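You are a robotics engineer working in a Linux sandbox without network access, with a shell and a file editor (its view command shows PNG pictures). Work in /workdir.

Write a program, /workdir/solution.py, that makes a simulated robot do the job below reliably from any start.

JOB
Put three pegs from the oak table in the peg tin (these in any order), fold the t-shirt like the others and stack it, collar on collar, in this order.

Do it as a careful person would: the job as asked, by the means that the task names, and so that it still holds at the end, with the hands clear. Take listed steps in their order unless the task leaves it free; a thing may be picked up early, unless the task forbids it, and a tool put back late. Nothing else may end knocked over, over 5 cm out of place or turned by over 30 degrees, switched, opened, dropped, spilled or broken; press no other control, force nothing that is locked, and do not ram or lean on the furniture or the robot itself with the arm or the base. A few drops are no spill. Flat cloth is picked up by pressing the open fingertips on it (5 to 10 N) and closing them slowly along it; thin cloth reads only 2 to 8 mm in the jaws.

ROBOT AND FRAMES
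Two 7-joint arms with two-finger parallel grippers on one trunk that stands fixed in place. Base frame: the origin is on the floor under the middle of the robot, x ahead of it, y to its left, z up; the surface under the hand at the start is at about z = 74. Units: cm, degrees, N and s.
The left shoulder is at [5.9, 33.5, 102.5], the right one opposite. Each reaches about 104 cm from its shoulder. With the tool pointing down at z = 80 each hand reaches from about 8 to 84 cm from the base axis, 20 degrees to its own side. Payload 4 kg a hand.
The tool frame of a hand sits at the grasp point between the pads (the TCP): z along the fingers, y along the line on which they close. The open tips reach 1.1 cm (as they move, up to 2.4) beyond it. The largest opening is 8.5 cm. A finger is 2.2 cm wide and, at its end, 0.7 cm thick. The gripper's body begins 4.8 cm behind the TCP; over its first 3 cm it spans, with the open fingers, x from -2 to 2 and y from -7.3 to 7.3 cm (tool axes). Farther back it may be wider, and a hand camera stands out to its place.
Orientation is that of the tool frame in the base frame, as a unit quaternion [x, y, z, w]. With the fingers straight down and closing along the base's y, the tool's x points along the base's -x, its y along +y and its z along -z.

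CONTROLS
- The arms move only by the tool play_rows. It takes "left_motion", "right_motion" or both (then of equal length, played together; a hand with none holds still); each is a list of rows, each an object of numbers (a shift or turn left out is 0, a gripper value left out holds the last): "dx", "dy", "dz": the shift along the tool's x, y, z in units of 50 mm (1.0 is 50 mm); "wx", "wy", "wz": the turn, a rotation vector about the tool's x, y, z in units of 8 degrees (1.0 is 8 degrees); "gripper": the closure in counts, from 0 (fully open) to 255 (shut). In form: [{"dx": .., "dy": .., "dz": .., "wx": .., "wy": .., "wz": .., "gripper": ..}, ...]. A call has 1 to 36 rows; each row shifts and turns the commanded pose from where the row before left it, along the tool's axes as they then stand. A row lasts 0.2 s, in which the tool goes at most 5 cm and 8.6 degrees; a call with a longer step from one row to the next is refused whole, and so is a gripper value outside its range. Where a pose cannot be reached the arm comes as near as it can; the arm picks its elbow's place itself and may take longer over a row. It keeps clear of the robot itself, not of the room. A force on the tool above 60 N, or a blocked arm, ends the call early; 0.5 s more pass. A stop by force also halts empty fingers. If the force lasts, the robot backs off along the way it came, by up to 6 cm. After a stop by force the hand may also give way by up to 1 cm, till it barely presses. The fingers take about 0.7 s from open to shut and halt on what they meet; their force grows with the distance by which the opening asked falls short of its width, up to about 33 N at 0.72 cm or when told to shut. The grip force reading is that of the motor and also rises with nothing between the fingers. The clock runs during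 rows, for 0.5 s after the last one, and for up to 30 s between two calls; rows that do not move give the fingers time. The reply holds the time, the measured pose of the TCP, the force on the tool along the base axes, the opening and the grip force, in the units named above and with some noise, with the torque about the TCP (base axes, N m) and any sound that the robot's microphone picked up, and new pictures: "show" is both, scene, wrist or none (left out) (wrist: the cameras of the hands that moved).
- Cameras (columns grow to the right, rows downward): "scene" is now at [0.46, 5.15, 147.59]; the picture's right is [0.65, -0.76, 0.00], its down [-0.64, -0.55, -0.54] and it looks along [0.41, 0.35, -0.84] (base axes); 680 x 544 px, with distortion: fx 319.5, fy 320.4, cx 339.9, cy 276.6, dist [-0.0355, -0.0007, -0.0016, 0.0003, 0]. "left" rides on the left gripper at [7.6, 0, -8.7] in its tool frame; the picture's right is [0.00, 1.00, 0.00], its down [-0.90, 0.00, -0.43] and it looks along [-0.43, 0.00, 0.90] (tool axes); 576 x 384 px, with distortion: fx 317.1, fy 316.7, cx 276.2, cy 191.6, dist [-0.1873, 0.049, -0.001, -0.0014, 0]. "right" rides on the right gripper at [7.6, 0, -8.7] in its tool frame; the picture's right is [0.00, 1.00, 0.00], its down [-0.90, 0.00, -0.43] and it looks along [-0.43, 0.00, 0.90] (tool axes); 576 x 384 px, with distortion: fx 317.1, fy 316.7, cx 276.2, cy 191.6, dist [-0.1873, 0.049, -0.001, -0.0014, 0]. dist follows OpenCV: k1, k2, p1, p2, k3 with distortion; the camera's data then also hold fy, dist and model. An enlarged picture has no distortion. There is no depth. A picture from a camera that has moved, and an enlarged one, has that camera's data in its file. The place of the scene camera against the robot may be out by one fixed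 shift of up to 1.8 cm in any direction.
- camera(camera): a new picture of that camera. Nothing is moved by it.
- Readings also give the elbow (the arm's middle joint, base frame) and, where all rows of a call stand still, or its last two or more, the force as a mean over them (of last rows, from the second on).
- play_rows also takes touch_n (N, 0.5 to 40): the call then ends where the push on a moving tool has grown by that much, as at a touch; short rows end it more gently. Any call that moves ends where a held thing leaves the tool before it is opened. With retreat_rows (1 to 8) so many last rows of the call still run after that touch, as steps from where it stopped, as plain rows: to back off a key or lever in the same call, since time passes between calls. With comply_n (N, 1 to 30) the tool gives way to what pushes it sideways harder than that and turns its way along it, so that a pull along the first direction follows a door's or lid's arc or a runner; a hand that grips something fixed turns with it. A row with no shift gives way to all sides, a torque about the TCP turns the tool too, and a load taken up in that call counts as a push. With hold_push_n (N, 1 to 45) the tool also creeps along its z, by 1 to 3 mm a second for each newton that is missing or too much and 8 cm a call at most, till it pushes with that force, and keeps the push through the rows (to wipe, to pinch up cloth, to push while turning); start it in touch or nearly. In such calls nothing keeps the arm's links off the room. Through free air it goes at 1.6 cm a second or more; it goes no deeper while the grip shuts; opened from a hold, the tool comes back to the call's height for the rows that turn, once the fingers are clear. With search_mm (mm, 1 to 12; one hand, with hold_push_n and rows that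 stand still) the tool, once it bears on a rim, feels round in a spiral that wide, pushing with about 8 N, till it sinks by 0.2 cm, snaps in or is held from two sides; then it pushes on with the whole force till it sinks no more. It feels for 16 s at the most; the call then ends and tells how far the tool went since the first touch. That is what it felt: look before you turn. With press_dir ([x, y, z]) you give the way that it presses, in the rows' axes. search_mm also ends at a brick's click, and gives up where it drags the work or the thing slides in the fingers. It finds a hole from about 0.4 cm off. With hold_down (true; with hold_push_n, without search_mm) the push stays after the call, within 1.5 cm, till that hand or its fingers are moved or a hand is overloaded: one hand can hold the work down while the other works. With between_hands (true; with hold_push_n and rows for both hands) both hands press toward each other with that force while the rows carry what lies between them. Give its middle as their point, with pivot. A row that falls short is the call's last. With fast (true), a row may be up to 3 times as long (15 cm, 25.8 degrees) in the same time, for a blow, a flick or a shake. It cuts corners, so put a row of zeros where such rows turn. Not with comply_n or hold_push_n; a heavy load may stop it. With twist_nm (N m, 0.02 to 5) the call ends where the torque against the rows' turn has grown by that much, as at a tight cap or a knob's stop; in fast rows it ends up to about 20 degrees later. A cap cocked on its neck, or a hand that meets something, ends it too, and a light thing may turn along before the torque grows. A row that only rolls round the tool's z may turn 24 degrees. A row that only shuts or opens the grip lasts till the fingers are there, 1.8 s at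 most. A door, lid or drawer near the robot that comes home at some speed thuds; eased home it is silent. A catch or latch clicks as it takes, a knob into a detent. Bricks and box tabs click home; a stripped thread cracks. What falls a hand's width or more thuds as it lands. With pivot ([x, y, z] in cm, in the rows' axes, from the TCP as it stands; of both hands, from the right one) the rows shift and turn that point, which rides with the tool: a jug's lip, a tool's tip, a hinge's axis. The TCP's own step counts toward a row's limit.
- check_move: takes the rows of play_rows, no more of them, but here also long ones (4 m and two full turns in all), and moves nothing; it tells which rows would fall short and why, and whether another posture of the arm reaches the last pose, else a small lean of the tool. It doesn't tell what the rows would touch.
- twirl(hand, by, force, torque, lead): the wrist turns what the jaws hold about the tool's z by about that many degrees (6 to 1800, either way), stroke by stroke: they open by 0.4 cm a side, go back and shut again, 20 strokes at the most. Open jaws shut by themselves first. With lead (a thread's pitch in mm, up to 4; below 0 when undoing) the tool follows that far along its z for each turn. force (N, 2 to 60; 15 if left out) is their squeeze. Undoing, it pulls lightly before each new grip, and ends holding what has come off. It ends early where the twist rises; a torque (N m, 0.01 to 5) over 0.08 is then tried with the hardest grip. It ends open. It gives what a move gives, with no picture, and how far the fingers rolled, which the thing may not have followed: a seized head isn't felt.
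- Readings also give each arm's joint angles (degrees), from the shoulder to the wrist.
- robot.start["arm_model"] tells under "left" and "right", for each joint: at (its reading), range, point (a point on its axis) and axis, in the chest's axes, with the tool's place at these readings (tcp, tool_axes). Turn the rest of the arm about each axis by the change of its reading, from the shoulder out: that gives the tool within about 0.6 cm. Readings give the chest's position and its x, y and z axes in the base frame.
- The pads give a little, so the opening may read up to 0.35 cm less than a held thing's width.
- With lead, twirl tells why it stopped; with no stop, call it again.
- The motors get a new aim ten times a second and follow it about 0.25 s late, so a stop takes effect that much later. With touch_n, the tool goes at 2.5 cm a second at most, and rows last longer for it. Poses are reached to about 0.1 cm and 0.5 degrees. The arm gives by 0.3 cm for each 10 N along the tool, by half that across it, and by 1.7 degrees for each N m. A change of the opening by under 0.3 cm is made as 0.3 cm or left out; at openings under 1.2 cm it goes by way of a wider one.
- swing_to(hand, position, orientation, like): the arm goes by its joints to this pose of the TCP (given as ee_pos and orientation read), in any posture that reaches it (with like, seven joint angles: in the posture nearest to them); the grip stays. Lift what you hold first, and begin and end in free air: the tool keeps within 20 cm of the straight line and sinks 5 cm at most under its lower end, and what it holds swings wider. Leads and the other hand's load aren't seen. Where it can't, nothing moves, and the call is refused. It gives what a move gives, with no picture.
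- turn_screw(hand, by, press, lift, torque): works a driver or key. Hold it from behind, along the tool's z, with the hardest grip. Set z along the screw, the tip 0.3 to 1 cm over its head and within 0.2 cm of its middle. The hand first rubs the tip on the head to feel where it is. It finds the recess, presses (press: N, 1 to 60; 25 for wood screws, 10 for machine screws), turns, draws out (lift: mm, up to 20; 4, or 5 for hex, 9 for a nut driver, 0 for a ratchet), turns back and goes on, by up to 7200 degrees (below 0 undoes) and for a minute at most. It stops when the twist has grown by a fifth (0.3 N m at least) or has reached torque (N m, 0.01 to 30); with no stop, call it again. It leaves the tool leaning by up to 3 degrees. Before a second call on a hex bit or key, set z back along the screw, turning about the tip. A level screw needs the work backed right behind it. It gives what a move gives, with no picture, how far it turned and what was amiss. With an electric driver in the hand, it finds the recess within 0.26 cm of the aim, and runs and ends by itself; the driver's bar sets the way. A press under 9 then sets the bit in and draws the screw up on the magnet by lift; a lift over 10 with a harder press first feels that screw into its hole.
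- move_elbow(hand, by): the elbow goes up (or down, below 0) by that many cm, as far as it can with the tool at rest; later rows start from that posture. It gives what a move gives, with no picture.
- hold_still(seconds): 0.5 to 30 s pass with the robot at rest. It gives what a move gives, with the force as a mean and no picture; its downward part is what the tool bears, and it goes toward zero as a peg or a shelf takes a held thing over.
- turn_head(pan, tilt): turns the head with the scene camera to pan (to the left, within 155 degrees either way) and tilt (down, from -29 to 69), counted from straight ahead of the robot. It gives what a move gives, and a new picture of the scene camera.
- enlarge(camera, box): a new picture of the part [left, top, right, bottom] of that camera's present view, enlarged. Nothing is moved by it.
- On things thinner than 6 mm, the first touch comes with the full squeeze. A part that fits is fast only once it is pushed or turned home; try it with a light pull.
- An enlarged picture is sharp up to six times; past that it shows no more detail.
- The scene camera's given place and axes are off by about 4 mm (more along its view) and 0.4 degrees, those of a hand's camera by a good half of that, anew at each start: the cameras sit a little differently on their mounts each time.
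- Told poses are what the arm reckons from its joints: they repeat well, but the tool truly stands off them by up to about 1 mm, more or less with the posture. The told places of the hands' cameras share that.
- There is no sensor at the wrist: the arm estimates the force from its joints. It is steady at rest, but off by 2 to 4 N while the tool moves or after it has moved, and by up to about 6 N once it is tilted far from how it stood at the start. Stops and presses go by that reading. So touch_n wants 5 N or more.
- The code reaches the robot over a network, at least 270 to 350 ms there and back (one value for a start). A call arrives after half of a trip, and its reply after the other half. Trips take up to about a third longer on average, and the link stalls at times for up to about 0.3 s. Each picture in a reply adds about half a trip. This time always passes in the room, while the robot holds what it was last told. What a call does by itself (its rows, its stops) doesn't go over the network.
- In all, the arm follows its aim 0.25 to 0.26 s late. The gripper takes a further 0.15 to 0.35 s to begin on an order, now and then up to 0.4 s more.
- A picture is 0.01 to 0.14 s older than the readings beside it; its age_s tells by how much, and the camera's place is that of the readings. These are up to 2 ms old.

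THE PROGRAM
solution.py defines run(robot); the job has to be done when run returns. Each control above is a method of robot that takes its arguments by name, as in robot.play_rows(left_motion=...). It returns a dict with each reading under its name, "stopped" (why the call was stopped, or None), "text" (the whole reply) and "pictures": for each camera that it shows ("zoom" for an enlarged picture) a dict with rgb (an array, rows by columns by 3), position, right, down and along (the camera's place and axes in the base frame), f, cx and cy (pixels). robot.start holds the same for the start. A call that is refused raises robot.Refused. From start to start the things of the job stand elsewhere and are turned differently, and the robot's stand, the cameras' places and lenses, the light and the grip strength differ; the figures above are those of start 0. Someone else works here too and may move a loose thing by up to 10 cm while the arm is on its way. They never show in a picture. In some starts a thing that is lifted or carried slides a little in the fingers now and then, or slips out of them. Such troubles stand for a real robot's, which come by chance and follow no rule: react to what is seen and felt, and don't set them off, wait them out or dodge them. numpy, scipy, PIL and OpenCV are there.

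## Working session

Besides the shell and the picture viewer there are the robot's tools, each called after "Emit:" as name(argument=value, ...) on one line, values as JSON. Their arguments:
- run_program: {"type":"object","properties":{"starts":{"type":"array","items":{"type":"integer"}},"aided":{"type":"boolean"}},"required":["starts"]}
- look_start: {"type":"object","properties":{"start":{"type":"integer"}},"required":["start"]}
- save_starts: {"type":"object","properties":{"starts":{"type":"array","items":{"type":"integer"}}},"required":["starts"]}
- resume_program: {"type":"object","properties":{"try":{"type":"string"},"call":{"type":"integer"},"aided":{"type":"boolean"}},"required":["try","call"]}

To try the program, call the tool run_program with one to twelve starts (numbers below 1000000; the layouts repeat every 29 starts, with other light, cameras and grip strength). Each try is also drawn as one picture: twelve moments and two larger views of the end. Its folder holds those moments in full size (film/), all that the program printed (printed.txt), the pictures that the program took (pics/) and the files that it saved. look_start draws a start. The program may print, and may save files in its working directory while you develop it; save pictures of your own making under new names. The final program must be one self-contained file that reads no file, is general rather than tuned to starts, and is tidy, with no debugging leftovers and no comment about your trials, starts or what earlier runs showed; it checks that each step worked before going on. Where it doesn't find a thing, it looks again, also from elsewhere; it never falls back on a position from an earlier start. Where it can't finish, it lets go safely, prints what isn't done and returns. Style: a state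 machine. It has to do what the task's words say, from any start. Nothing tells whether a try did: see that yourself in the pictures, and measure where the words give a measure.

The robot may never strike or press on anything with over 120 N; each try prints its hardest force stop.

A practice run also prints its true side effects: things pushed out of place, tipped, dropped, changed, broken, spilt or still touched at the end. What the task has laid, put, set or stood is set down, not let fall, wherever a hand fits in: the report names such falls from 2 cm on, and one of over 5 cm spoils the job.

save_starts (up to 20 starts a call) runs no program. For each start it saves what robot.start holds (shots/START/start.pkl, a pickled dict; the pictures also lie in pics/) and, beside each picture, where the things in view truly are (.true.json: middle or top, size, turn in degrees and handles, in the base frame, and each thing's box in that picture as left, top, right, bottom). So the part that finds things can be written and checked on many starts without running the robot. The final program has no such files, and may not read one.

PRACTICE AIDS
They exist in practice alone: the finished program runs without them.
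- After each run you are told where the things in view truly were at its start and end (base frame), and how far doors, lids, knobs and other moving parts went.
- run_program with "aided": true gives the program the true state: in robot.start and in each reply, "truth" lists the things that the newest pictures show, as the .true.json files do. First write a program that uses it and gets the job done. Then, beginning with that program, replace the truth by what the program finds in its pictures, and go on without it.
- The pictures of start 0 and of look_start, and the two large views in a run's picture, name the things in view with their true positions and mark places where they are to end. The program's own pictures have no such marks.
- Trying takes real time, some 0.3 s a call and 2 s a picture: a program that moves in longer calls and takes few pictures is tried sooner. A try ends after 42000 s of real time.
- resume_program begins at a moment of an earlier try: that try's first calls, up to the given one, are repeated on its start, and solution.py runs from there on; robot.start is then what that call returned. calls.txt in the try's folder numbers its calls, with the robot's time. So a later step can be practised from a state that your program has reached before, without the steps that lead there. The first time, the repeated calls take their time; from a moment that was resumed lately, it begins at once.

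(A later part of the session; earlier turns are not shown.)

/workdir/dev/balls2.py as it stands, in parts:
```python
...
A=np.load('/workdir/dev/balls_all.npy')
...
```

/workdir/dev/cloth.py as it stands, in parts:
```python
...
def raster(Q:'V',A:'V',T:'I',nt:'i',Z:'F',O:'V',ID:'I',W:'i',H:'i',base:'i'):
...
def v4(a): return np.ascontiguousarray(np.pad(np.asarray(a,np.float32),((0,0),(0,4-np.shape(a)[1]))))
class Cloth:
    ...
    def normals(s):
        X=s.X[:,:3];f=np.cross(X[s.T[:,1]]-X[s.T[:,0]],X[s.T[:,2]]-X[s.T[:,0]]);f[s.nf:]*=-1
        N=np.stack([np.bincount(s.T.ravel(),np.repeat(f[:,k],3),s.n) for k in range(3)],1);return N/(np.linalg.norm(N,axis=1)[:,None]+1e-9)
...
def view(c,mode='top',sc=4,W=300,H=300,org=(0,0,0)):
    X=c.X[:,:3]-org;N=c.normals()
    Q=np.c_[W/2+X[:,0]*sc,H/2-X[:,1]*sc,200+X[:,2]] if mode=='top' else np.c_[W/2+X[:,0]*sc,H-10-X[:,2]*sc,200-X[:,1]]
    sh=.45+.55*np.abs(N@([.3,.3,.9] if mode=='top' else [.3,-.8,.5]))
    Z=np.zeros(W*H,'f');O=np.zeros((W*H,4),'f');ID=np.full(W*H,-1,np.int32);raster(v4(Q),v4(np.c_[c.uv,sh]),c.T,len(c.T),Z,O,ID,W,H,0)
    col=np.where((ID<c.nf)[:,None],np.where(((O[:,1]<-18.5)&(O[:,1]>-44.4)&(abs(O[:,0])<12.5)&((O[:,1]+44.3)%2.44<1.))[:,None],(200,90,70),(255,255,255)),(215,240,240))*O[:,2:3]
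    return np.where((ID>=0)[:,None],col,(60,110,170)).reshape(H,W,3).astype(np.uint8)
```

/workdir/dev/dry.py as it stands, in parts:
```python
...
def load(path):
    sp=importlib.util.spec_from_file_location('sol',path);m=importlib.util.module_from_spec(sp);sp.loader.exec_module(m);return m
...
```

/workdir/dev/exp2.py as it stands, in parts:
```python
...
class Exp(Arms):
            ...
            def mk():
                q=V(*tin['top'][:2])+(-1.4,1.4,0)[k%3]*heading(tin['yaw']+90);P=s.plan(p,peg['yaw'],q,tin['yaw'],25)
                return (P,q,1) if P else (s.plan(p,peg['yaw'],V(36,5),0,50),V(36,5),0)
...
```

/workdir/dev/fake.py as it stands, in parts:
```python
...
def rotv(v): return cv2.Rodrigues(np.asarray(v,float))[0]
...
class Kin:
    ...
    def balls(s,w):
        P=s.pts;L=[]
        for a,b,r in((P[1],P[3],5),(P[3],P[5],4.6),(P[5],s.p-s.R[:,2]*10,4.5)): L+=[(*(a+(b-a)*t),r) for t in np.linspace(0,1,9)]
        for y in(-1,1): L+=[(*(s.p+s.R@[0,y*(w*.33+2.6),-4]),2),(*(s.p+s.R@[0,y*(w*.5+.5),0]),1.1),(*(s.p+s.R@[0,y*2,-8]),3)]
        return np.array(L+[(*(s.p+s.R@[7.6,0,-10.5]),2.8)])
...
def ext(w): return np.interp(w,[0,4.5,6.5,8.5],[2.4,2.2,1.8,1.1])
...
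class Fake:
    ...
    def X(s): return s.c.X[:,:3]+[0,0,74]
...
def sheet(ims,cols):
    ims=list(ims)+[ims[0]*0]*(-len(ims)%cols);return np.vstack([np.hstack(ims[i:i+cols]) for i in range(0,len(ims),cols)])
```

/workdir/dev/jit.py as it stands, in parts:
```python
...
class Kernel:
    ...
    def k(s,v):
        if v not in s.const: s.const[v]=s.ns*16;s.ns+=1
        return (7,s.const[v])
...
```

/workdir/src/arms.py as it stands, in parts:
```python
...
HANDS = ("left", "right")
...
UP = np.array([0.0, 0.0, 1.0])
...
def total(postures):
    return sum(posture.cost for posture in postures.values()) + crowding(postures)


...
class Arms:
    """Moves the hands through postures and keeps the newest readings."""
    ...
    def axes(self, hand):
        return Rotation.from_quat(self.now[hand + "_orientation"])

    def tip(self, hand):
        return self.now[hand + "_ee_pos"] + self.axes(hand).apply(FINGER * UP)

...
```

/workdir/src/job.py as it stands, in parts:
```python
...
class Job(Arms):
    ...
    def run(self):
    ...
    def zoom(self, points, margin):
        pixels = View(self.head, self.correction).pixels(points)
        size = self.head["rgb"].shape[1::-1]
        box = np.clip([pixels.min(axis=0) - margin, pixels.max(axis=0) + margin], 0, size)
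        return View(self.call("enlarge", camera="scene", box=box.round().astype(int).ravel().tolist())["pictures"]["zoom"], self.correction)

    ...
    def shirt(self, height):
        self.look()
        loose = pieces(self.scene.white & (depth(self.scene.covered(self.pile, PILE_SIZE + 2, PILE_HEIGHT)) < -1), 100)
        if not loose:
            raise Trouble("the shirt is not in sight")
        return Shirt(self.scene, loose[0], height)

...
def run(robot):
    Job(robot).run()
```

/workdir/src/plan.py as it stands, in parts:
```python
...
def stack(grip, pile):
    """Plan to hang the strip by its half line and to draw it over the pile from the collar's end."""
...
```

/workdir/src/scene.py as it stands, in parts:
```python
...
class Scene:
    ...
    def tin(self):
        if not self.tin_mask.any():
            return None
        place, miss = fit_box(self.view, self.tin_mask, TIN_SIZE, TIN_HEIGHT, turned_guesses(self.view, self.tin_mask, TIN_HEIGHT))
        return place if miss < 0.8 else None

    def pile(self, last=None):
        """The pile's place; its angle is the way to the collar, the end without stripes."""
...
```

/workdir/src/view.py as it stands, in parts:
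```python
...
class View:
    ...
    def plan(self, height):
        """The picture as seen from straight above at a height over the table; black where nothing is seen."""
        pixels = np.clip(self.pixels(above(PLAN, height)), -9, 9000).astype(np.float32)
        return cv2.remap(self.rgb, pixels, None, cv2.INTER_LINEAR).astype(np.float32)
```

```bash
cd /workdir && d=$(ls -d runs/008* | head -1); cat $d/log.txt | cut -c1-230 | head -120
```

```text
{'deep': 2, 'w': 4.0, 'n': 1, 'slack': 3, 'side': 'two', 'half': 'collar', 'carry': 2, 'pace': 1.6}
#1 swing_to  t=8.3 real=17 l:[20.2, 76.7, 104.0] ln0 j3=4 F[1.1, 0.4, -0.2] o8.51 r:[42.5, -17.5, 107.0] ln0 j3=-53 F[-0.5, 0.5, 0.0] o8.51 
#2 swing_to  t=16.5 real=33 l:[20.2, 76.8, 104.0] ln0 j3=4 F[1.2, 0.9, -0.7] o8.51 r:[20.3, -76.7, 104.0] ln0 j3=2 F[0.3, -0.7, 0.6] o8.51 
#3 turn_head  t=17.9 real=38 l:[20.2, 76.8, 104.0] ln0 j3=4 F[1.3, 0.9, -0.7] o8.51 r:[20.3, -76.7, 104.0] ln0 j3=2 F[0.3, -0.7, 0.5] o8.51 
#4 camera
#5 play_rows15 ['show', 'fast'] t=22.5 real=49 l:[29.4, -3.1, 91.0] ln0 j3=-43 F[0.7, 0.8, -1.0] o4.51 
#6 play_rows14 [] t=26.4 real=56 l:[29.5, -3.0, 74.3] ln0 j3=-51 F[1.4, 1.6, -1.2] o4.51 
#7 play_rows1 [] t=28.7 real=60 l:[29.6, -3.0, 74.3] ln0 j3=-51 F[1.6, 1.3, -1.1] o1.6 
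#8 play_rows19 ['show'] t=33.3 real=77 l:[29.9, -23.5, 86.0] ln0 j3=-44 F[2.0, 0.5, -0.8] o1.6 
#9 play_rows2 [] t=35.4 real=82 l:[29.8, -23.6, 77.6] ln0 j3=-43 F[1.6, 1.2, -0.2] o1.6 
#10 play_rows6 ['touch_n'] t=37.9 real=89 l:[29.8, -23.7, 74.7] ln0 j3=-41 F[0.7, 1.3, 0.6] o1.6 stopped in row 6 (left hand): the force on the tool changed by as much
#11 play_rows1 [] t=40.0 real=93 l:[29.7, -23.6, 74.6] ln0 j3=-41 F[1.4, 2.1, 0.1] o2.59 
#12 play_rows3 [] t=41.4 real=96 l:[29.9, -23.6, 86.0] ln0 j3=-43 F[-0.4, 1.0, -2.1] o2.59 
#13 play_rows3 ['fast'] t=42.8 real=99 l:[29.8, -23.6, 88.0] ln0 j3=-38 F[1.1, 1.3, 0.0] o2.59 
#14 play_rows20 ['fast'] t=47.6 real=107 l:[20.4, 76.7, 104.0] ln0 j3=-3 F[0.7, 0.4, -0.3] o2.59 
#15 camera
#16 play_rows18 ['show', 'fast'] t=52.7 real=118 l:[48.1, -13.5, 90.6] ln0 j3=-34 F[1.7, 1.5, -1.6] o4.48 
#17 play_rows8 [] t=55.5 real=123 l:[48.3, -13.3, 74.4] ln0 j3=-38 F[0.9, 1.3, -0.5] o4.48 
#18 play_rows1 [] t=57.1 real=127 l:[48.4, -13.2, 74.3] ln0 j3=-38 F[1.3, 0.4, -0.1] o1.6 
#19 play_rows14 ['show'] t=60.7 real=138 l:[32.5, -23.9, 85.9] ln0 j3=-42 F[1.8, 1.7, -1.1] o1.6 
#20 play_rows2 [] t=62.1 real=142 l:[32.5, -24.1, 77.6] ln0 j3=-39 F[0.2, 1.4, -0.6] o1.6 
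#21 play_rows6 ['touch_n'] t=64.6 real=148 l:[32.6, -24.0, 74.7] ln0 j3=-39 F[1.9, -0.2, -0.5] o1.6 stopped in row 6 (left hand): the force on the tool changed by as much
#22 play_rows1 [] t=65.8 real=151 l:[32.6, -24.0, 74.7] ln0 j3=-39 F[2.1, -0.6, -1.4] o2.59 
#23 play_rows3 [] t=67.2 real=154 l:[32.6, -23.9, 86.1] ln0 j3=-41 F[1.1, 0.5, -1.7] o2.59 
#24 play_rows3 ['fast'] t=68.6 real=157 l:[32.7, -23.9, 88.0] ln0 j3=-36 F[1.0, -0.5, -0.9] o2.59 
#25 play_rows20 ['fast'] t=74.2 real=166 l:[20.6, 76.6, 104.1] ln0 j3=0 F[2.0, 0.4, -1.3] o2.59 
#26 camera
#27 play_rows9 ['show', 'fast'] t=78.2 real=178 l:[46.5, 29.0, 90.9] ln0 j3=-31 F[0.6, 0.2, -0.6] o4.48 
#28 play_rows7 [] t=81.5 real=183 l:[47.0, 28.8, 74.4] ln0 j3=-13 F[1.2, 2.4, -1.0] o4.48 
#29 play_rows1 [] t=83.4 real=186 l:[47.0, 28.8, 74.3] ln0 j3=-13 F[1.3, 2.3, -1.1] o1.6 
#30 play_rows21 ['show'] t=88.4 real=203 l:[31.2, -23.9, 85.8] ln0 j3=-46 F[1.2, 1.4, -1.2] o1.6 
#31 play_rows2 [] t=89.9 real=207 l:[31.2, -23.8, 77.5] ln0 j3=-44 F[0.9, 0.6, -1.5] o1.6 
#32 play_rows6 ['touch_n'] t=91.7 real=214 l:[31.2, -23.8, 76.3] ln0 j3=-43 F[0.2, -0.5, 0.0] o1.6 stopped in row 4 (left hand): the force on the tool changed by as much
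#33 play_rows1 [] t=93.1 real=218 l:[31.2, -23.8, 76.3] ln0 j3=-43 F[0.5, -0.6, -0.7] o2.59 
#34 play_rows3 [] t=95.3 real=223 l:[31.2, -23.8, 85.9] ln0 j3=-45 F[1.4, 1.3, -1.6] o2.59 
#35 play_rows3 ['fast'] t=96.7 real=226 l:[31.1, -23.8, 88.1] ln0 j3=-40 F[1.7, 1.0, -2.3] o2.59 
#36 play_rows20 ['fast'] t=102.5 real=238 l:[20.3, 76.7, 104.3] ln0 j3=-7 F[0.6, 1.9, -1.1] o2.59 
#37 camera
#38 camera
  SHIRT start [[47.5, 9.8, 77.3], [50.2, 5.4, 74.1], [53.0, 14.9, 74.1], [55.0, -2.5, 74.1]] [55.6, 6.7, 74.1] open 0.18 top 85.3 12=5.2 34=17.5 14=14.4 23=9.9 24=9.2 13=7.5 [('corners', [[42.4, 2.7, 74.2], [55.0, -2.5, 74.1], [62
#39 enlarge
#40 play_rows16 ['fast'] t=108.0 real=254 l:[54.6, -1.1, 89.8] ln0 j3=-34 F[0.7, 0.4, -1.4] o4.0 
#41 play_rows4 [] t=110.3 real=269 l:[54.4, -1.0, 76.3] ln0 j3=-31 F[2.3, 2.9, -1.2] o4.0 
#42 play_rows3 ['touch_n'] t=112.5 real=297 l:[54.5, -1.1, 74.2] ln0 j3=-30 F[0.1, 1.5, 0.7] o4.0 stopped in row 3 (left hand): the force on the tool changed by as much
#43 play_rows4 ['hold_push_n'] t=114.9 real=338 l:[54.7, -1.1, 74.3] ln0 j3=-30 F[1.3, 2.1, 7.7] o0.32 
#44 play_rows28 ['fast'] t=122.7 real=526 l:[45.9, 45.0, 82.1] ln0 j3=-19 F[1.4, 3.2, -1.4] o3.52 
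#45 play_rows1 ['fast'] t=123.7 real=529 l:[45.9, 45.0, 88.0] ln0 j3=-21 F[0.8, 0.7, -1.2] o3.47 
#46 play_rows9 ['fast'] t=126.5 real=537 l:[19.9, 76.7, 104.0] ln0 j3=1 F[0.2, 1.7, -0.9] o3.52 
#47 camera
  SHIRT A [[45.7, 7.3, 76.5], [50.9, -1.7, 74.7], [45.4, -4.0, 75.3], [45.9, 45.8, 75.6]] [38.3, 22.4, 74.5] open 0.42 top 77.8 12=10.4 34=49.8 14=38.5 23=6.0 24=47.8 13=11.3 [('corners', [[44.5, 45.6, 74.2], [45.8, -4.9, 74.2], [
#48 enlarge
PAIR 4 3
#49 play_rows15 ['fast'] t=132.1 real=554 l:[46.0, 43.4, 90.0] ln0 j3=-21 F[-0.2, 1.6, -0.5] o4.0 r:[45.6, -2.0, 89.9] ln0 j3=-33 F[0.5, 0.1, -0.9] o3.97 
#50 play_rows4 [] t=134.4 real=583 l:[46.0, 43.6, 76.2] ln0 j3=-16 F[-0.3, 0.8, -1.0] o4.0 r:[45.5, -1.7, 76.3] ln0 j3=-27 F[-0.5, -0.6, 0.2] o3.97 
#51 play_rows3 ['touch_n'] t=136.5 real=636 l:[46.0, 43.6, 74.2] ln0 j3=-15 F[0.7, 0.8, 1.5] o4.0 r:[45.6, -1.7, 74.3] ln0 j3=-26 F[-0.3, 0.1, 3.1] o4.0 stopped in row 3 (right hand): the force on the tool changed by as muc
#52 play_rows6 ['hold_push_n'] t=143.3 real=958 l:[46.1, 43.5, 74.3] ln1 j3=-15 F[2.0, -1.9, 6.4] o0.48 r:[45.6, -1.5, 74.4] ln1 j3=-26 F[-1.6, 0.5, 7.4] o0.67 
#53 play_rows8 ['fast'] t=146.5 real=1111 l:[29.2, 41.5, 114.8] ln1 j3=-16 F[0.6, 1.1, -0.3] o0.48 r:[29.3, -1.5, 114.6] ln1 j3=-43 F[-0.3, -0.2, -0.7] o0.45 
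#54 play_rows7 ['touch_n', 'show'] t=148.7 real=1202 l:[29.1, 43.9, 114.7] ln0 j3=-13 F[0.0, -2.1, -0.3] o0.48 r:[29.1, -3.9, 114.8] ln0 j3=-42 F[-0.3, 1.8, -0.8] o0.45 stopped in row 3 (left hand): the force on the tool changed b
  SHIRT taut 47.8 [[26.4, 12.3, 93.9], [30.8, -4.5, 112.4], [28.3, -5.1, 114.9], [29.5, 44.4, 114.6]] [23.9, 21.6, 111.4] open 0.25 top 116.5 12=17.4 34=49.5 14=32.2 23=2.6 24=48.9 13=17.5 [('corners', [[26.5, 42.9, 113.9], [27.9,
#55 play_rows17 ['fast'] t=153.7 real=1492 l:[72.0, 42.9, 82.9] ln0 j3=-16 F[1.3, 0.6, -1.8] o3.55 r:[72.0, -2.9, 82.7] ln7 j3=-23 F[0.0, 0.2, -0.3] o3.52 
#56 play_rows1 ['fast'] t=154.7 real=1502 l:[72.0, 42.9, 87.9] ln0 j3=-16 F[0.6, 1.2, -1.5] o3.55 r:[72.0, -3.0, 87.9] ln10 j3=-23 F[0.1, -1.5, -0.9] o3.52 
#57 play_rows16 ['fast'] t=158.9 real=1515 l:[20.1, 76.7, 104.0] ln0 j3=-4 F[1.2, 0.5, -0.3] o3.55 r:[20.2, -76.7, 104.0] ln0 j3=-5 F[0.7, -0.6, -0.2] o3.52 
#58 camera
  SHIRT B43 [[51.7, 12.2, 74.8], [73.2, -4.0, 74.7], [71.4, -4.6, 75.7], [72.6, 44.3, 74.4]] [64.8, 21.4, 76.8] open 0.4 top 78.3 12=26.9 34=48.9 14=38.3 23=1.9 24=48.3 13=25.9 [('corners', [[69.4, 42.8, 74.4], [60.0, 0.5, 75.1], 
#59 enlarge
PAIR 1 4
#60 play_rows18 ['fast'] t=165.0 real=1540 l:[72.2, 41.9, 90.0] ln2 j3=-16 F[0.0, 2.4, -1.4] o4.03 r:[53.9, 12.6, 90.1] ln0 j3=-31 F[-0.6, -0.1, 0.4] o4.03 
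#61 play_rows4 [] t=167.4 real=1578 l:[72.3, 42.1, 76.2] ln0 j3=-17 F[1.9, 0.7, -0.8] o4.03 r:[53.7, 12.8, 76.2] ln0 j3=-30 F[1.0, -0.3, 1.1] o4.03 
#62 play_rows3 ['touch_n'] t=169.4 real=1672 l:[72.4, 42.2, 74.2] ln0 j3=-16 F[2.2, -0.4, 1.6] o4.08 r:[53.9, 12.8, 74.2] ln0 j3=-29 F[0.9, -1.8, 1.4] o4.03 stopped in row 3 (right hand): the force on the tool changed by as muc
#63 play_rows6 ['hold_push_n'] t=176.2 real=2121 l:[72.5, 41.9, 74.3] ln1 j3=-16 F[-0.1, -2.4, 7.1] o0.64 r:[54.0, 12.9, 74.3] ln0 j3=-29 F[1.4, -1.3, 7.2] o0.56 
#64 play_rows10 ['fast'] t=179.9 real=2241 l:[29.1, 36.1, 114.7] ln1 j3=-18 F[2.3, 0.0, -0.7] o0.56 r:[29.2, 3.6, 114.8] ln0 j3=-42 F[0.1, -0.6, 0.6] o0.48 
#65 play_rows9 ['touch_n', 'show'] t=182.7 real=2356 l:[29.1, 40.0, 114.8] ln1 j3=-13 F[0.5, -1.8, -1.3] o0.61 r:[29.2, -0.1, 114.9] ln0 j3=-41 F[-0.9, 3.0, -0.2] o0.48 stopped in row 4 (left hand): the force on the tool changed b
  SHIRT taut 40.1 [[28.2, -1.3, 115.9], [29.1, -2.5, 85.2], [30.5, 31.8, 75.0], [29.1, 40.9, 114.5]] [28.8, 38.9, 99.2] open 0.14 top 116.6 12=1.5 34=9.2 14=42.2 23=34.3 24=43.4 13=33.2 [('corners', [[27.2, 40.4, 113.9], [27.9, -1
#66 play_rows17 ['fast'] t=188.7 real=2565 l:[72.1, 38.7, 83.1] ln1 j3=-15 F[1.9, 0.0, 1.4] o3.52 r:[71.9, 1.0, 82.8] ln11 j3=-23 F[0.6, 0.1, 0.0] o3.47 
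#67 play_rows1 ['fast'] t=190.5 real=2576 l:[72.1, 38.7, 87.8] ln0 j3=-15 F[1.4, 2.0, -2.3] o3.52 r:[71.9, 1.0, 87.8] ln13 j3=-24 F[0.8, -1.5, 0.8] o3.47 
#68 play_rows17 ['fast'] t=195.5 real=2591 l:[20.4, 77.0, 103.8] ln0 j3=-1 F[1.2, 1.0, -0.8] o3.52 r:[20.4, -76.7, 104.2] ln0 j3=-4 F[1.1, -0.1, 0.1] o3.47 
#69 camera
  SHIRT B14 [[71.7, 0.9, 76.7], [45.1, -3.4, 74.7], [33.3, 32.5, 75.0], [70.2, 39.4, 74.9]] [60.1, 42.0, 74.8] open 0.8 top 77.7 12=26.9 34=37.5 14=38.5 23=37.8 24=49.6 13=49.7 [('corners', [[33.0, 32.7, 74.3], [44.0, -3.5, 75.0],
#70 enlarge
S,Hh 48 37.78449056087049
blue 0.0
#71 play_rows16 ['fast'] t=201.3 real=2616 l:[70.7, 3.0, 90.2] ln9 j3=-21 F[-0.1, 2.4, -0.9] o4.03 r:[46.2, -1.5, 90.4] ln0 j3=-38 F[1.3, -0.5, -0.7] o3.97 
#72 play_rows4 [] t=203.0 real=2628 l:[70.5, 2.8, 76.2] ln4 j3=-21 F[0.8, 0.2, -1.0] o4.03 r:[46.1, -1.5, 76.1] ln0 j3=-32 F[-0.4, -0.3, 0.2] o3.97 
#73 play_rows3 ['touch_n'] t=205.1 real=2697 l:[70.6, 2.7, 74.2] ln4 j3=-21 F[0.5, 0.4, 1.9] o4.03 r:[46.2, -1.3, 74.2] ln0 j3=-31 F[1.0, -0.4, 1.7] o4.0 stopped in row 3 (left hand): the force on the tool changed by as much
#74 play_rows6 ['hold_push_n'] t=211.9 real=2937 l:[70.7, 2.8, 74.3] ln4 j3=-21 F[1.4, 2.7, 6.6] o0.48 r:[46.3, -1.2, 74.3] ln1 j3=-30 F[0.7, 0.5, 7.8] o0.45 
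#75 play_rows12 ['fast'] t=215.1 real=3014 l:[27.0, 32.4, 122.5] ln11 j3=-9 F[1.7, -0.2, -1.9] o0.48 r:[27.3, 7.7, 122.8] ln10 j3=-51 F[-0.1, 1.8, -0.6] o0.24 
#76 play_rows8 ['touch_n', 'show'] t=216.7 real=3053 l:[27.0, 33.2, 122.7] ln11 j3=-8 F[3.5, -3.7, -0.3] o0.48 r:[27.1, 6.9, 122.9] ln9 j3=-51 F[-0.4, 5.9, -0.3] o0.24 stopped in row 2 (right hand): the force on the tool changed b
  SHIRT taut 26.3 [[28.7, 32.0, 123.3], [26.7, 6.0, 124.4], [27.9, 6.8, 87.0], [25.7, 37.0, 86.7]] [24.5, 26.6, 80.1] open 0.1 top 124.7 12=26.1 34=30.3 14=5.8 23=1.4 24=31.0 13=25.2 [('corners', [[21.4, 9.2, 85.5], [27.5, 5.3, 12
#77 play_rows18 ['fast'] t=222.8 real=3163 l:[77.1, 33.2, 82.9] ln5 j3=-11 F[1.0, 1.2, -0.6] o3.47 r:[77.3, 6.5, 82.9] ln24 j3=-31 F[0.2, -0.4, 0.8] o3.55 
#78 play_rows1 ['fast'] t=223.8 real=3165 l:[77.0, 33.3, 87.8] ln8 j3=-12 F[1.2, -1.3, -2.4] o3.47 r:[77.1, 6.5, 87.7] ln25 j3=-34 F[0.2, -1.2, -1.6] o3.55 
#79 play_rows18 ['fast'] t=228.9 real=3176 l:[20.3, 76.6, 104.2] ln0 j3=3 F[0.9, 0.4, -0.2] o3.47 r:[20.4, -76.8, 103.9] ln0 j3=-21 F[0.0, -1.0, -0.5] o3.55 
#80 camera
  SHIRT D [[79.8, 32.2, 75.5], [79.4, 8.2, 74.3], [46.9, 6.9, 74.1], [43.1, 37.8, 74.6]] [35.3, 27.2, 74.2] open 0.69 top 77.7 12=24.0 34=31.1 14=37.1 23=32.5 24=46.8 13=41.5 [('corners', [[40.2, 6.3, 75.2], [79.1, 7.2, 74.2], [81
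#81 enlarge
blue 0.0
#82 play_rows17 ['fast'] t=234.2 real=3190 l:[48.5, 36.6, 110.0] ln0 j3=-24 F[0.9, 0.6, -1.1] o3.47 r:[48.3, 10.7, 110.4] ln8 j3=-46 F[0.9, -0.6, 0.6] o3.55 
#83 play_rows4 ['show'] t=236.5 real=3197 l:[48.4, 36.5, 110.1] ln25 j3=-22 F[1.4, 0.4, -0.7] o0.0 r:[48.4, 10.6, 110.3] ln25 j3=-50 F[0.6, -0.8, 0.1] o0.0 
#84 play_rows3 ['fast'] t=238.4 real=3202 l:[48.5, 36.5, 110.0] ln0 j3=-24 F[-0.3, 1.2, 0.0] o0.0 r:[48.5, 10.7, 110.4] ln9 j3=-45 F[0.9, -1.0, -0.8] o0.0 
#85 play_rows17 ['fast'] t=243.4 real=3214 l:[20.2, 76.8, 104.2] ln0 j3=1 F[0.7, 1.2, -0.4] o0.0 r:[20.0, -76.7, 104.5] ln0 j3=-22 F[0.1, -0.5, -0.1] o0.0 
SLEEVE 4 off 7.081127035471183 16.989307203798422 12.001666550942 74.6
#86 play_rows9 ['fast'] t=246.4 real=3220 l:[42.7, 36.4, 90.0] ln0 j3=-25 F[1.1, 0.1, -1.3] o4.0 
#87 play_rows4 [] t=248.0 real=3225 l:[42.9, 36.6, 76.2] ln0 j3=-16 F[1.5, 1.0, -2.2] o4.0 
#88 play_rows3 ['touch_n'] t=250.1 real=3257 l:[42.9, 36.5, 74.1] ln0 j3=-15 F[1.8, 0.0, 2.9] o4.0 stopped in row 3 (left hand): the force on the tool changed by as much
#89 play_rows4 ['hold_push_n'] t=256.5 real=3384 l:[43.0, 36.5, 74.2] ln1 j3=-15 F[2.3, -2.7, 7.1] o0.32 
#90 play_rows11 [] t=260.0 real=3426 l:[42.0, 43.6, 82.8] ln0 j3=-19 F[0.8, 0.1, -1.1] o3.52 
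#91 play_rows1 ['fast'] t=261.0 real=3428 l:[42.1, 43.6, 88.0] ln0 j3=-21 F[0.8, 0.9, -1.4] o3.52 
#92 play_rows9 ['fast'] t=264.4 real=3436 l:[20.4, 76.9, 103.8] ln0 j3=-1 F[-0.5, 1.1, -1.7] o3.52 
#93 camera
  SHIRT E [[79.6, 32.3, 75.7], [79.3, 8.1, 74.4], [46.7, 6.9, 74.2], [42.8, 44.4, 75.2]] [34.9, 28.5, 74.2] open 0.75 top 77.7 12=24.2 34=37.7 14=38.7 23=32.6 24=51.5 13=41.6 [('corners', [[39.7, 7.6, 74.6], [79.1, 7.2, 74.2], [81
#94 enlarge
SLEEVE 3 off 11.53463219080634 13.70493870145331 12.100929716348242 74.2
#95 play_rows15 ['fast'] t=269.9 real=3452 l:[45.4, 7.4, 89.9] ln0 j3=-36 F[1.1, 1.8, -0.8] o4.0 
#96 play_rows4 [] t=272.2 real=3471 l:[45.5, 7.2, 76.2] ln0 j3=-29 F[0.3, 0.7, -0.1] o4.0 
#97 play_rows3 ['touch_n'] t=274.2 real=3511 l:[45.6, 7.3, 74.4] ln1 j3=-27 F[-0.5, 0.5, 2.3] o4.03 stopped in row 3 (left hand): the force on the tool changed by as much
#98 play_rows4 ['hold_push_n'] t=280.6 real=3687 l:[45.7, 7.4, 74.5] ln0 j3=-27 F[0.2, 1.4, 7.0] o0.64 
#99 play_rows11 [] t=284.4 real=3777 l:[41.3, -2.1, 82.6] ln0 j3=-34 F[0.7, -0.2, -0.2] o3.47 
#100 play_rows1 ['fast'] t=285.4 real=3781 l:[41.3, -2.1, 88.0] ln0 j3=-36 F[0.6, 1.5, -0.6] o3.47 
#101 play_rows15 ['fast'] t=289.3 real=3792 l:[19.9, 76.7, 103.9] ln0 j3=0 F[1.7, 0.9, 0.8] o3.47 
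#102 camera
  SHIRT E [[75.6, 26.5, 75.3], [74.6, 0.4, 74.4], [42.4, -2.6, 74.1], [43.9, 43.8, 74.4]] [31.1, 19.1, 74.2] open 0.87 top 76.8 12=26.1 34=46.4 14=36.1 23=32.3 24=53.2 13=44.1 [('corners', [[34.8, -0.9, 74.6], [74.3, -0.6, 74.3], 
```

```bash
cd /workdir && python3 - <<'E'
import pickle,glob,numpy as np,cv2
s=pickle.load(open('runs/008_start16/st039.pkl','rb'))
p=s['pictures']['zoom'];print({a:(b.shape if a=='rgb' else b) for a,b in p.items()})
s2=pickle.load(open('runs/008_start16/st003.pkl','rb'))
a=s2['pictures']['scene']['rgb']
s3=pickle.load(open('runs/008_start16/st008.pkl','rb'))
b=s3['pictures']['left']['rgb']
im=np.zeros((544,680+576,3),np.uint8);im[:,:680]=a;im[:384,680:]=b
cv2.imwrite('tmp/a.png',im[...,::-1])
for f in glob.glob('runs/00[58]*/st*.pkl')[:0]: pass
import json
for f in sorted(glob.glob('runs/005_start0/pics/*scene.json'))[:6]+sorted(glob.glob('runs/008_start16/pics/*zoom.json'))[:2]:
    print(f,json.load(open(f)))
E
```

```text
{'position': array([  2.67,   0.72, 147.95]), 'right': array([ 0.0869, -0.9962,  0.    ]), 'down': array([-0.8169, -0.0712, -0.5723]), 'along': array([ 0.5702,  0.0497, -0.82  ]), 'f': 516.6, 'cx': 340.0, 'cy': 298.0, 'age_s': 0.103, 'rgb': (545, 680, 3)}
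runs/005_start0/pics/000_scene.json {'position': [0.46, 5.15, 147.59], 'right': [0.6471, -0.7624, 0.0], 'down': [-0.644, -0.5467, -0.5352], 'along': [0.408, 0.3463, -0.8448], 'f': 319.5, 'cx': 339.9, 'cy': 276.6, 'fy': 320.4, 'dist': [-0.0355, -0.0007, -0.0016, 0.0003, 0], 'model': 'radial', 'age_s': 0.046}
runs/005_start0/pics/005_scene.json {'position': [2.72, 0.0, 147.98], 'right': [-0.0005, -1.0, 0.0], 'down': [-0.8184, 0.0004, -0.5746], 'along': [0.5746, -0.0003, -0.8184], 'f': 319.5, 'cx': 339.9, 'cy': 276.6, 'fy': 320.4, 'dist': [-0.0355, -0.0007, -0.0016, 0.0003, 0], 'model': 'radial', 'age_s': 0.041}
runs/005_start0/pics/006_scene.json {'position': [2.49, 3.2, 148.42], 'right': [0.3675, -0.93, 0.0], 'down': [-0.7323, -0.2894, -0.6165], 'along': [0.5733, 0.2266, -0.7874], 'f': 319.5, 'cx': 339.9, 'cy': 276.6, 'fy': 320.4, 'dist': [-0.0355, -0.0007, -0.0016, 0.0003, 0], 'model': 'radial', 'age_s': 0.03}
runs/008_start16/pics/052_zoom.json {'position': [2.67, 0.72, 147.95], 'right': [0.0869, -0.9962, 0.0], 'down': [-0.8169, -0.0712, -0.5723], 'along': [0.5702, 0.0497, -0.82], 'f': 516.6, 'cx': 340.0, 'cy': 298.0, 'age_s': 0.103}
runs/008_start16/pics/063_zoom.json {'position': [2.67, 0.72, 147.95], 'right': [0.0869, -0.9962, 0.0], 'down': [-0.8169, -0.0712, -0.5723], 'along': [0.5702, 0.0497, -0.82], 'f': 516.6, 'cx': 340.0, 'cy': 298.0, 'age_s': 0.081}
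```

View /workdir/tmp/a.png

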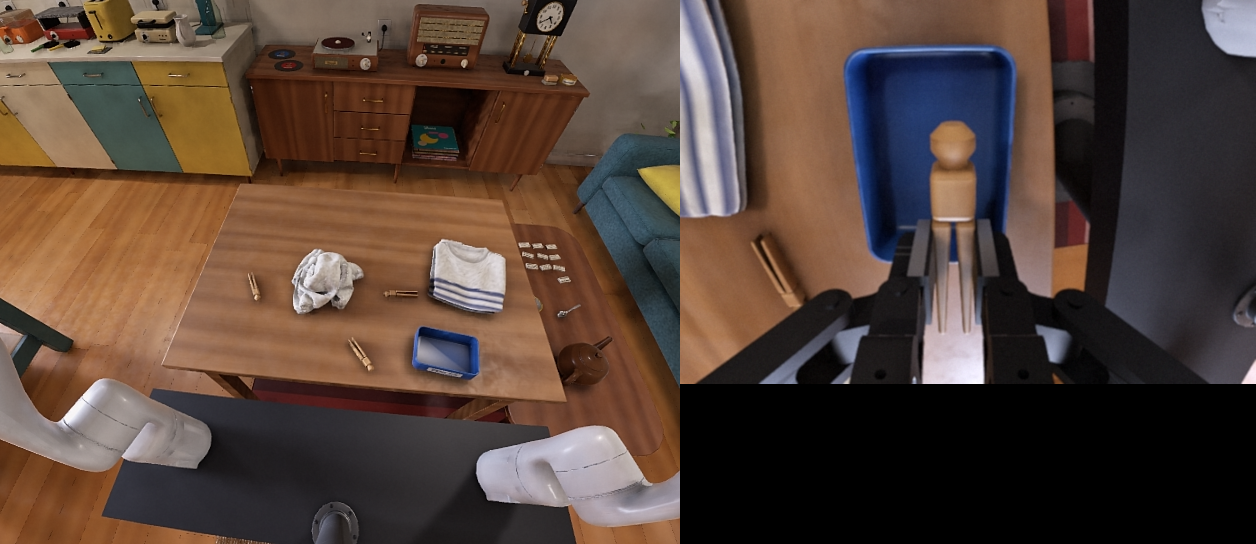

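```bash
cd /workdir && export OMP_NUM_THREADS=1 OPENBLAS_NUM_THREADS=1 && (python3 dev/balls.py && python3 dev/balls2.py) > tmp/balls.log 2>&1 &
cd /workdir && cat > dev/cam.py <<'E'
"""Pictures for the offline stand-in."""
import numpy as np,cv2
import cloth as CL
from fake import rotv,ext
BOXT=np.array([[0,1,3],[0,3,2],[4,6,7],[4,7,5],[0,4,5],[0,5,1],[2,3,7],[2,7,6],[0,2,6],[0,6,4],[1,5,7],[1,7,3]],np.int32)
SG=np.array([[x,y,z] for x in(-1,1) for y in(-1,1) for z in(-1,1)],float)
def slab(c,R,h,n=(1,1,1)):
    """Boxes, cut up so that distortion and clipping hold."""
    V=[];T=[];h=np.array(h,float);n=np.array(n)
    for i in np.ndindex(*n):
        T.append(BOXT+8*len(V));V.append(c+((SG+1+2*np.array(i))*h/n-h)@R.T)
    return np.vstack(V),np.vstack(T)
class Cam:
    def __init__(s,f,err=1.):
        r=f.rs;s.shift=r.randn(3);s.shift*=r.uniform(.5,2.2)/np.linalg.norm(s.shift)*err;s.tw={k:rotv(r.randn(3)*np.radians(a)/1.7*err) for k,a in(('scene',.4),('left',.25),('right',.25))}
        s.gain={k:np.exp(r.randn(3)*.04+r.randn()*.1) for k in s.tw};s.rays={}
    def told(s,f,k):
        b=f.base['pictures'][k];p={a:b[a] for a in('f','fy','cx','cy','dist')}
        if k=='scene':
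            pan,t=np.radians(f.head);Z=rotv([0,0,pan]);p['position']=Z@[2.7,0,148];A=np.array([[0,-1,0],[-np.sin(t),0,-np.cos(t)],[np.cos(t),0,-np.sin(t)]])@Z.T
        else:
            a=f.arm[k];p['position']=a.p+a.R@[7.6,0,-8.7];A=np.array([[0,1,0],[-.902,0,-.4315],[-.4315,0,.902]])@a.R.T
        p['right'],p['down'],p['along']=A;return p,b['rgb'].shape[:2]
    def shoot(s,f,k,box=None):
        p,(H,W)=s.told(f,k)
        if box is not None:
            l,t,r,b=box;assert 0<=l<r<=W and 0<=t<b<=H,box;z=680/max(r-l,b-t);W,H=round((r-l)*z),round((b-t)*z)
            p=dict(p,f=p['f']*z,cx=(p['cx']-l)*z,cy=(p['cy']-t)*z);del p['fy'],p['dist']
        K=np.array([[p['f'],0,p['cx']],[0,p.get('fy',p['f']),p['cy']],[0,0,1]]);D=np.array(p.get('dist',np.zeros(5)),float)
        px=np.stack(np.meshgrid(np.arange(W),np.arange(H)),-1).reshape(-1,2).astype(np.float32)
        if box is not None: xy=(px-K[:2,2])/p['f']
        else:
            if k not in s.rays: s.rays[k]=cv2.undistortPoints(px[:,None],K,D)[:,0]
            xy=s.rays[k]
        o=p['position']+(s.shift if k=='scene' else 0);A=np.array([p['right'],p['down'],p['along']])@s.tw[k].T
        d=(np.c_[xy,np.ones(len(xy))]@A).astype('f');dz=np.minimum(d[:,2],-1e-3)
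        t=(74-o[2])/dz;x=o[0]+t*d[:,0];y=o[1]+t*d[:,1];tb=f.table;on=(x>tb[0])&(x<tb[1])&(y>tb[2])&(y<tb[3]);dark=(x<12)&(x>-30)&(abs(y)<48)
        col=np.where(on[:,None],np.array([148,98,60],'f')*(1+.04*np.sin(x*1.7+np.sin(y*.1)))[:,None],np.where(dark[:,None],np.array([55,55,60],'f'),np.array([140,78,36],'f')))
        Z=np.where(on,1/t,1e-4).astype('f');O=np.zeros((W*H,4),'f');ID=np.full(W*H,-1,np.int32)
        def draw(V,T,attr,base):
            L=(V-o)@A.T;z=L[:,2];u=L[:,:2]/np.maximum(z,1e-3)[:,None];r2=(u*u).sum(1);ok=(z>1)&(r2<3)
            u=u*(1+D[0]*r2+D[1]*r2*r2)[:,None];Q=np.c_[u*K[[0,1],[0,1]]+K[:2,2],np.where(ok,1/np.maximum(z,1),-1)];Q[~ok,:2]=0
            CL.raster(CL.v4(Q),CL.v4(attr),np.ascontiguousarray(T,np.int32),len(T),Z,O,ID,W,H,base)
        def solid(c,R,h,colour,n=(1,1,1)):
            V,T=slab(np.array(c,float),R,h,n);draw(V,T,np.array(colour)*(1+.25*np.clip((V[:,2:]-V[:,2].max())/3,-1,0)),100000)
        R=rotv([0,0,np.radians(f.pile[1])]);V,T=slab(np.array([*f.pile[0],75.85]),R,(10.3,11.5,1.85),(2,2,1));l=(V-[*f.pile[0],77.7])@R;draw(V,T,np.c_[l[:,0],l[:,1]-12.9,1+.1*l[:,2]],50000)
        solid([*(np.array(f.pile[0])+R[:2,1]*11.8),76],R,(5.5,.8,1.7),(180,176,178))
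        R=rotv([0,0,np.radians(f.tin[1])]);c=np.array([*f.tin[0],76.25])
        for a,h in(((7.4,0,0),(.1,5,2.25)),((-7.4,0,0),(.1,5,2.25)),((0,4.9,0),(7.5,.1,2.25)),((0,-4.9,0),(7.5,.1,2.25)),((0,0,-2.05),(7.5,5,.2))): solid(c+R@a,R,h,(28,62,135),(2,2,1))
        for q in f.pegs: solid(q['p'],q['R'],(4.85,.65,.7),(225,170,110))
        for h,a in f.arm.items():
            w=f.w[h]
            for y in(-1,1): solid(a.p+a.R@[0,y*(w/2+.35),ext(w)-2.5],a.R,(1.05,.35,2.5),(30,30,34),(1,1,3));solid(a.p+a.R@[0,y*(w*.33+2),-4],a.R,(1.6,1.3,1.5),(25,25,28),(2,2,2))
            if k!=h:
                solid(a.p+a.R@[0,0,-10],a.R,(3.5,3.7,5),(25,25,28))
                for b in a.balls(w)[:25]: solid(b[:3],np.eye(3),[b[3]*.8]*3,(175,172,185))
        cl=f.c;N=cl.normals();draw(f.X(),cl.T,np.c_[cl.uv,.5+.5*abs(N@[.3,.3,.9])],0)
        m=(ID>=0)&(ID<100000);o_=O[m];front=(ID[m]<cl.nf)|(ID[m]>=50000)
        st=front&(o_[:,1]<-15.5-3*(ID[m]<50000))&(o_[:,1]>-44.4)&(abs(o_[:,0])<12.5)&((o_[:,1]+44.3)%2.44<1.)
        col[m]=np.where(st[:,None],(105,108,150),(186,180,182))*o_[:,2:3];col[ID>=100000]=O[ID>=100000,:3]
        im=cv2.GaussianBlur((col*s.gain[k]).reshape(H,W,3).astype('f'),(0,0),.8);n=np.empty_like(im);cv2.randn(n,(0,0,0),(2,2,2))
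        return dict(p,rgb=np.clip(im+n,0,255).astype(np.uint8))
E
cat > dev/mk.sh <<'E'
#!/bin/bash
# mk.sh OUT [trace]
cd /workdir; cat src/arms.py src/view.py src/scene.py src/shirt.py src/plan.py src/job.py > $1
[ -n "$2" ] && cat dev/trace.py >> $1
exit 0
E
cat > dev/trace.py <<'E'


# ---- development only: log every call
import time as _time, pickle as _pickle
_LOG=open('log.txt','w');_T0=_time.time();_N=[0]
def log(*a): print(*a,file=_LOG,flush=True)
_plain=Arms.call
def _traced(self,control,**k):
    r=_plain(self,control,**k);_N[0]+=1
    if any(p for p in r.get('pictures',{}).values()) and not hasattr(self.robot,'_fake_'*0+'zzz_') or control in('enlarge','camera'):
        _pickle.dump(dict(self.now,pictures=r['pictures'],job={a:(tuple(b) if isinstance(b,Place) else b) for a,b in vars(self).items() if a in('table','tin','pile','correction')}),open(f'st{_N[0]:03d}.pkl','wb'))
    n=len(k.get('left_motion',k.get('right_motion',[])))
    if 'left_ee_pos' in r and control not in('enlarge','camera'):
        log(f"#{_N[0]} {control}{n or ''} {[a for a in k if not a.endswith('motion')] if n else ''} t={r['t']} real={_time.time()-_T0:.0f}",*[f"{h[0]}:{self.tip(h).round(1).tolist()} ln{np.degrees(np.arccos(min(1,-self.axes(h).apply(UP)[2]))):.0f} j3={r[h+'_joint angles'][2]:.0f} F{r[h+'_contact_force']} o{r[h+'_opening']}" for h in HANDS if not n or h+'_motion' in k],(r['stopped'] or '')[:70])
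        ex=[l for l in r['text'].split('\n') if l and not l.startswith(('t:','left_','right_','chest','head','left joints','right joints','stopped in'))]
        if ex: log('    ',ex)
    else:
        log(f"#{_N[0]} {control}")
        for t in r.get('truth',[]) if control=='enlarge' and self.pegs_in==3 else []:
            if 'own_corners' in t: log('   TRUE',t['own_corners'],t['neck'],t.get('lies_open'),t.get('top_z'))
    return r
Arms.call=_traced
def _fmt(x):
    if isinstance(x,(np.ndarray,float,np.floating)): return np.round(np.asarray(x,float),1).tolist()
    if isinstance(x,Grip): return ('/'.join(h[0] for h in x.postures),_fmt(x.middle),_fmt(x.angle),_fmt(x.span),_fmt(total(x.postures)))
    if isinstance(x,Lay): return ('cost',_fmt(x.cost),'end',_fmt(x.stops[-1]),'back',_fmt(x.back))
    if isinstance(x,(tuple,list)): return [_fmt(a) for a in x]
    return getattr(x,'__name__',x if isinstance(x,(int,str,bool,type(None))) else '.')
def _watch(cls,name,before):
    f=getattr(cls,name)
    def g(self,*a,**k):
        if before: log(f'== {name}',*[_fmt(x) for x in a if isinstance(x,(Grip,Lay))])
        t=_time.process_time()
        try: r=f(self,*a,**k)
        except Trouble as e: log(f'!! {name}: {e}');raise
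        if not before: log(f'   {name} ->',_fmt(r),_fmt([vars(self).get(n) for n in ('hem_miss','collar_miss')]) if cls is Shirt else '')
        if name=='calibrate': log('   correction',_fmt(self.correction),'table',_fmt(self.table))
        if name=='check_stack' or name=='unfold': log('   tin',_fmt(self.tin),'pile',_fmt(self.pile))
        return r
    g.__name__=name;setattr(cls,name,g)
for _n in 'survey calibrate move_peg search_pegs unfold pinch lay lay_by_end lay_by_pair lay_by_hem fold_second_side fold_onto_pile check_stack recover'.split():
    if hasattr(Job,_n): _watch(Job,_n,True)
for _n in 'hem collar face_up'.split(): _watch(Shirt,_n,False)
_watch(Job,'visible_pegs',False)
E
sed -i "s/    if any(p for p in r.get('pictures',{}).values()) and not hasattr(self.robot,'_fake_'\*0+'zzz_') or control in('enlarge','camera'):/    if any(p for p in r.get('pictures',{}).values()):/" dev/trace.py
cat > dev/dry.py <<'E'
"""dry.py STARTS: run tmp/sol.py on the stand-in."""
import sys,os,time,importlib.util,traceback,shutil
sys.path.insert(0,'/workdir/dev')
from fake import *
from cam import Cam
def load(path):
    sp=importlib.util.spec_from_file_location('sol',path);m=importlib.util.module_from_spec(sp);sp.loader.exec_module(m);return m
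def verdict(f):
    R=rotv([0,0,np.radians(f.pile[1])]);l=(f.X()-[*f.pile[0],78.1])@R;lo,hi=l.min(0),l.max(0)
    T=rotv([0,0,np.radians(f.tin[1])]);n=sum((abs(((q['p']-[*f.tin[0],0])@T)[:2])<[4,4.5]).all() for q in f.pegs)
    return f"pegs {n} x {lo[0]:.1f}..{hi[0]:.1f} y {lo[1]:.1f}..{hi[1]:.1f} z {lo[2]:.1f}..{hi[2]:.1f} neck {l[f.c.keys[4]].round(1)}"
def one(start):
    d=f'/workdir/tmp/dry{start}';shutil.rmtree(d,ignore_errors=True);os.makedirs(d);t=time.time();f=Fake(start,start//29,**eval(os.environ.get('PAR','{}')));f.cam=Cam(f);os.chdir(d)
    try: load('/workdir/tmp/sol.py').run(f)
    except Exception: traceback.print_exc()
    print(start,'t',round(f.t),'active',round(f.active),'real',round(time.time()-t),'shift',f.cam.shift.round(1),verdict(f),f.notes[:8],flush=True)
    if f.film: cv2.imwrite('film.png',sheet(f.film,6))
if __name__=='__main__':
    from multiprocessing import Pool
    Pool(2).map(one,list(map(int,sys.argv[1:])),1)
E
sleep 100; cat tmp/balls.log
```

```text
2
```

```bash
cd /workdir && sleep 30; cat tmp/balls.log; export OMP_NUM_THREADS=1 OPENBLAS_NUM_THREADS=1; dev/mk.sh tmp/sol.py 1 && timeout 500 python3 dev/dry.py 7 20 2>&1 | tail -40
```

```text
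2
22
    self.lay(plan._replace(grip=plan.grip._replace(span=plan.grip.span - 5)), min(plan.grip.span + 12, 60))
    ~~~~~~~~^^^^^^^^^^^^^^^^^^^^^^^^^^^^^^^^^^^^^^^^^^^^^^^^^^^^^^^^^^^^^^^^^^^^^^^^^^^^^^^^^^^^^^^^^^^^^^^
  File "/workdir/tmp/sol.py", line 1225, in g
    try: r=f(self,*a,**k)
           ~^^^^^^^^^^^^^
  File "/workdir/tmp/sol.py", line 1045, in lay
    self.let_go(self.holding, stations)
    ~~~~~~~~~~~^^^^^^^^^^^^^^^^^^^^^^^^
  File "/workdir/tmp/sol.py", line 1031, in let_go
    self.move([*stations, *out])
    ~~~~~~~~~^^^^^^^^^^^^^^^^^^^
  File "/workdir/tmp/sol.py", line 250, in move
    raise Trouble(reply["stopped"] or "a hand fell short")
sol.Trouble: force

During handling of the above exception, another exception occurred:

Traceback (most recent call last):
  File "/workdir/dev/dry.py", line 14, in one
    try: load('/workdir/tmp/sol.py').run(f)
         ~~~~~~~~~~~~~~~~~~~~~~~~~~~~~~~^^^
  File "/workdir/tmp/sol.py", line 1191, in run
    Job(robot).run()
    ~~~~~~~~~~~~~~^^
  File "/workdir/tmp/sol.py", line 854, in run
    state = self.recover(state)
  File "/workdir/tmp/sol.py", line 1225, in g
    try: r=f(self,*a,**k)
           ~^^^^^^^^^^^^^
  File "/workdir/tmp/sol.py", line 1186, in recover
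    self.let_go(self.holding)
    ~~~~~~~~~~~^^^^^^^^^^^^^^
  File "/workdir/tmp/sol.py", line 1031, in let_go
    self.move([*stations, *out])
    ~~~~~~~~~^^^^^^^^^^^^^^^^^^^
  File "/workdir/tmp/sol.py", line 250, in move
    raise Trouble(reply["stopped"] or "a hand fell short")
sol.Trouble: force
unfold: force
7 t 403 active 105 real 175 shift [-1.3 -0.5  0.2] pegs 3 x -54.3..-9.5 y -25.5..12.3 z -4.0..1.3 neck [-51.8  -9.3  -1.2] [(401.2, 'FORCE STOP')]
```

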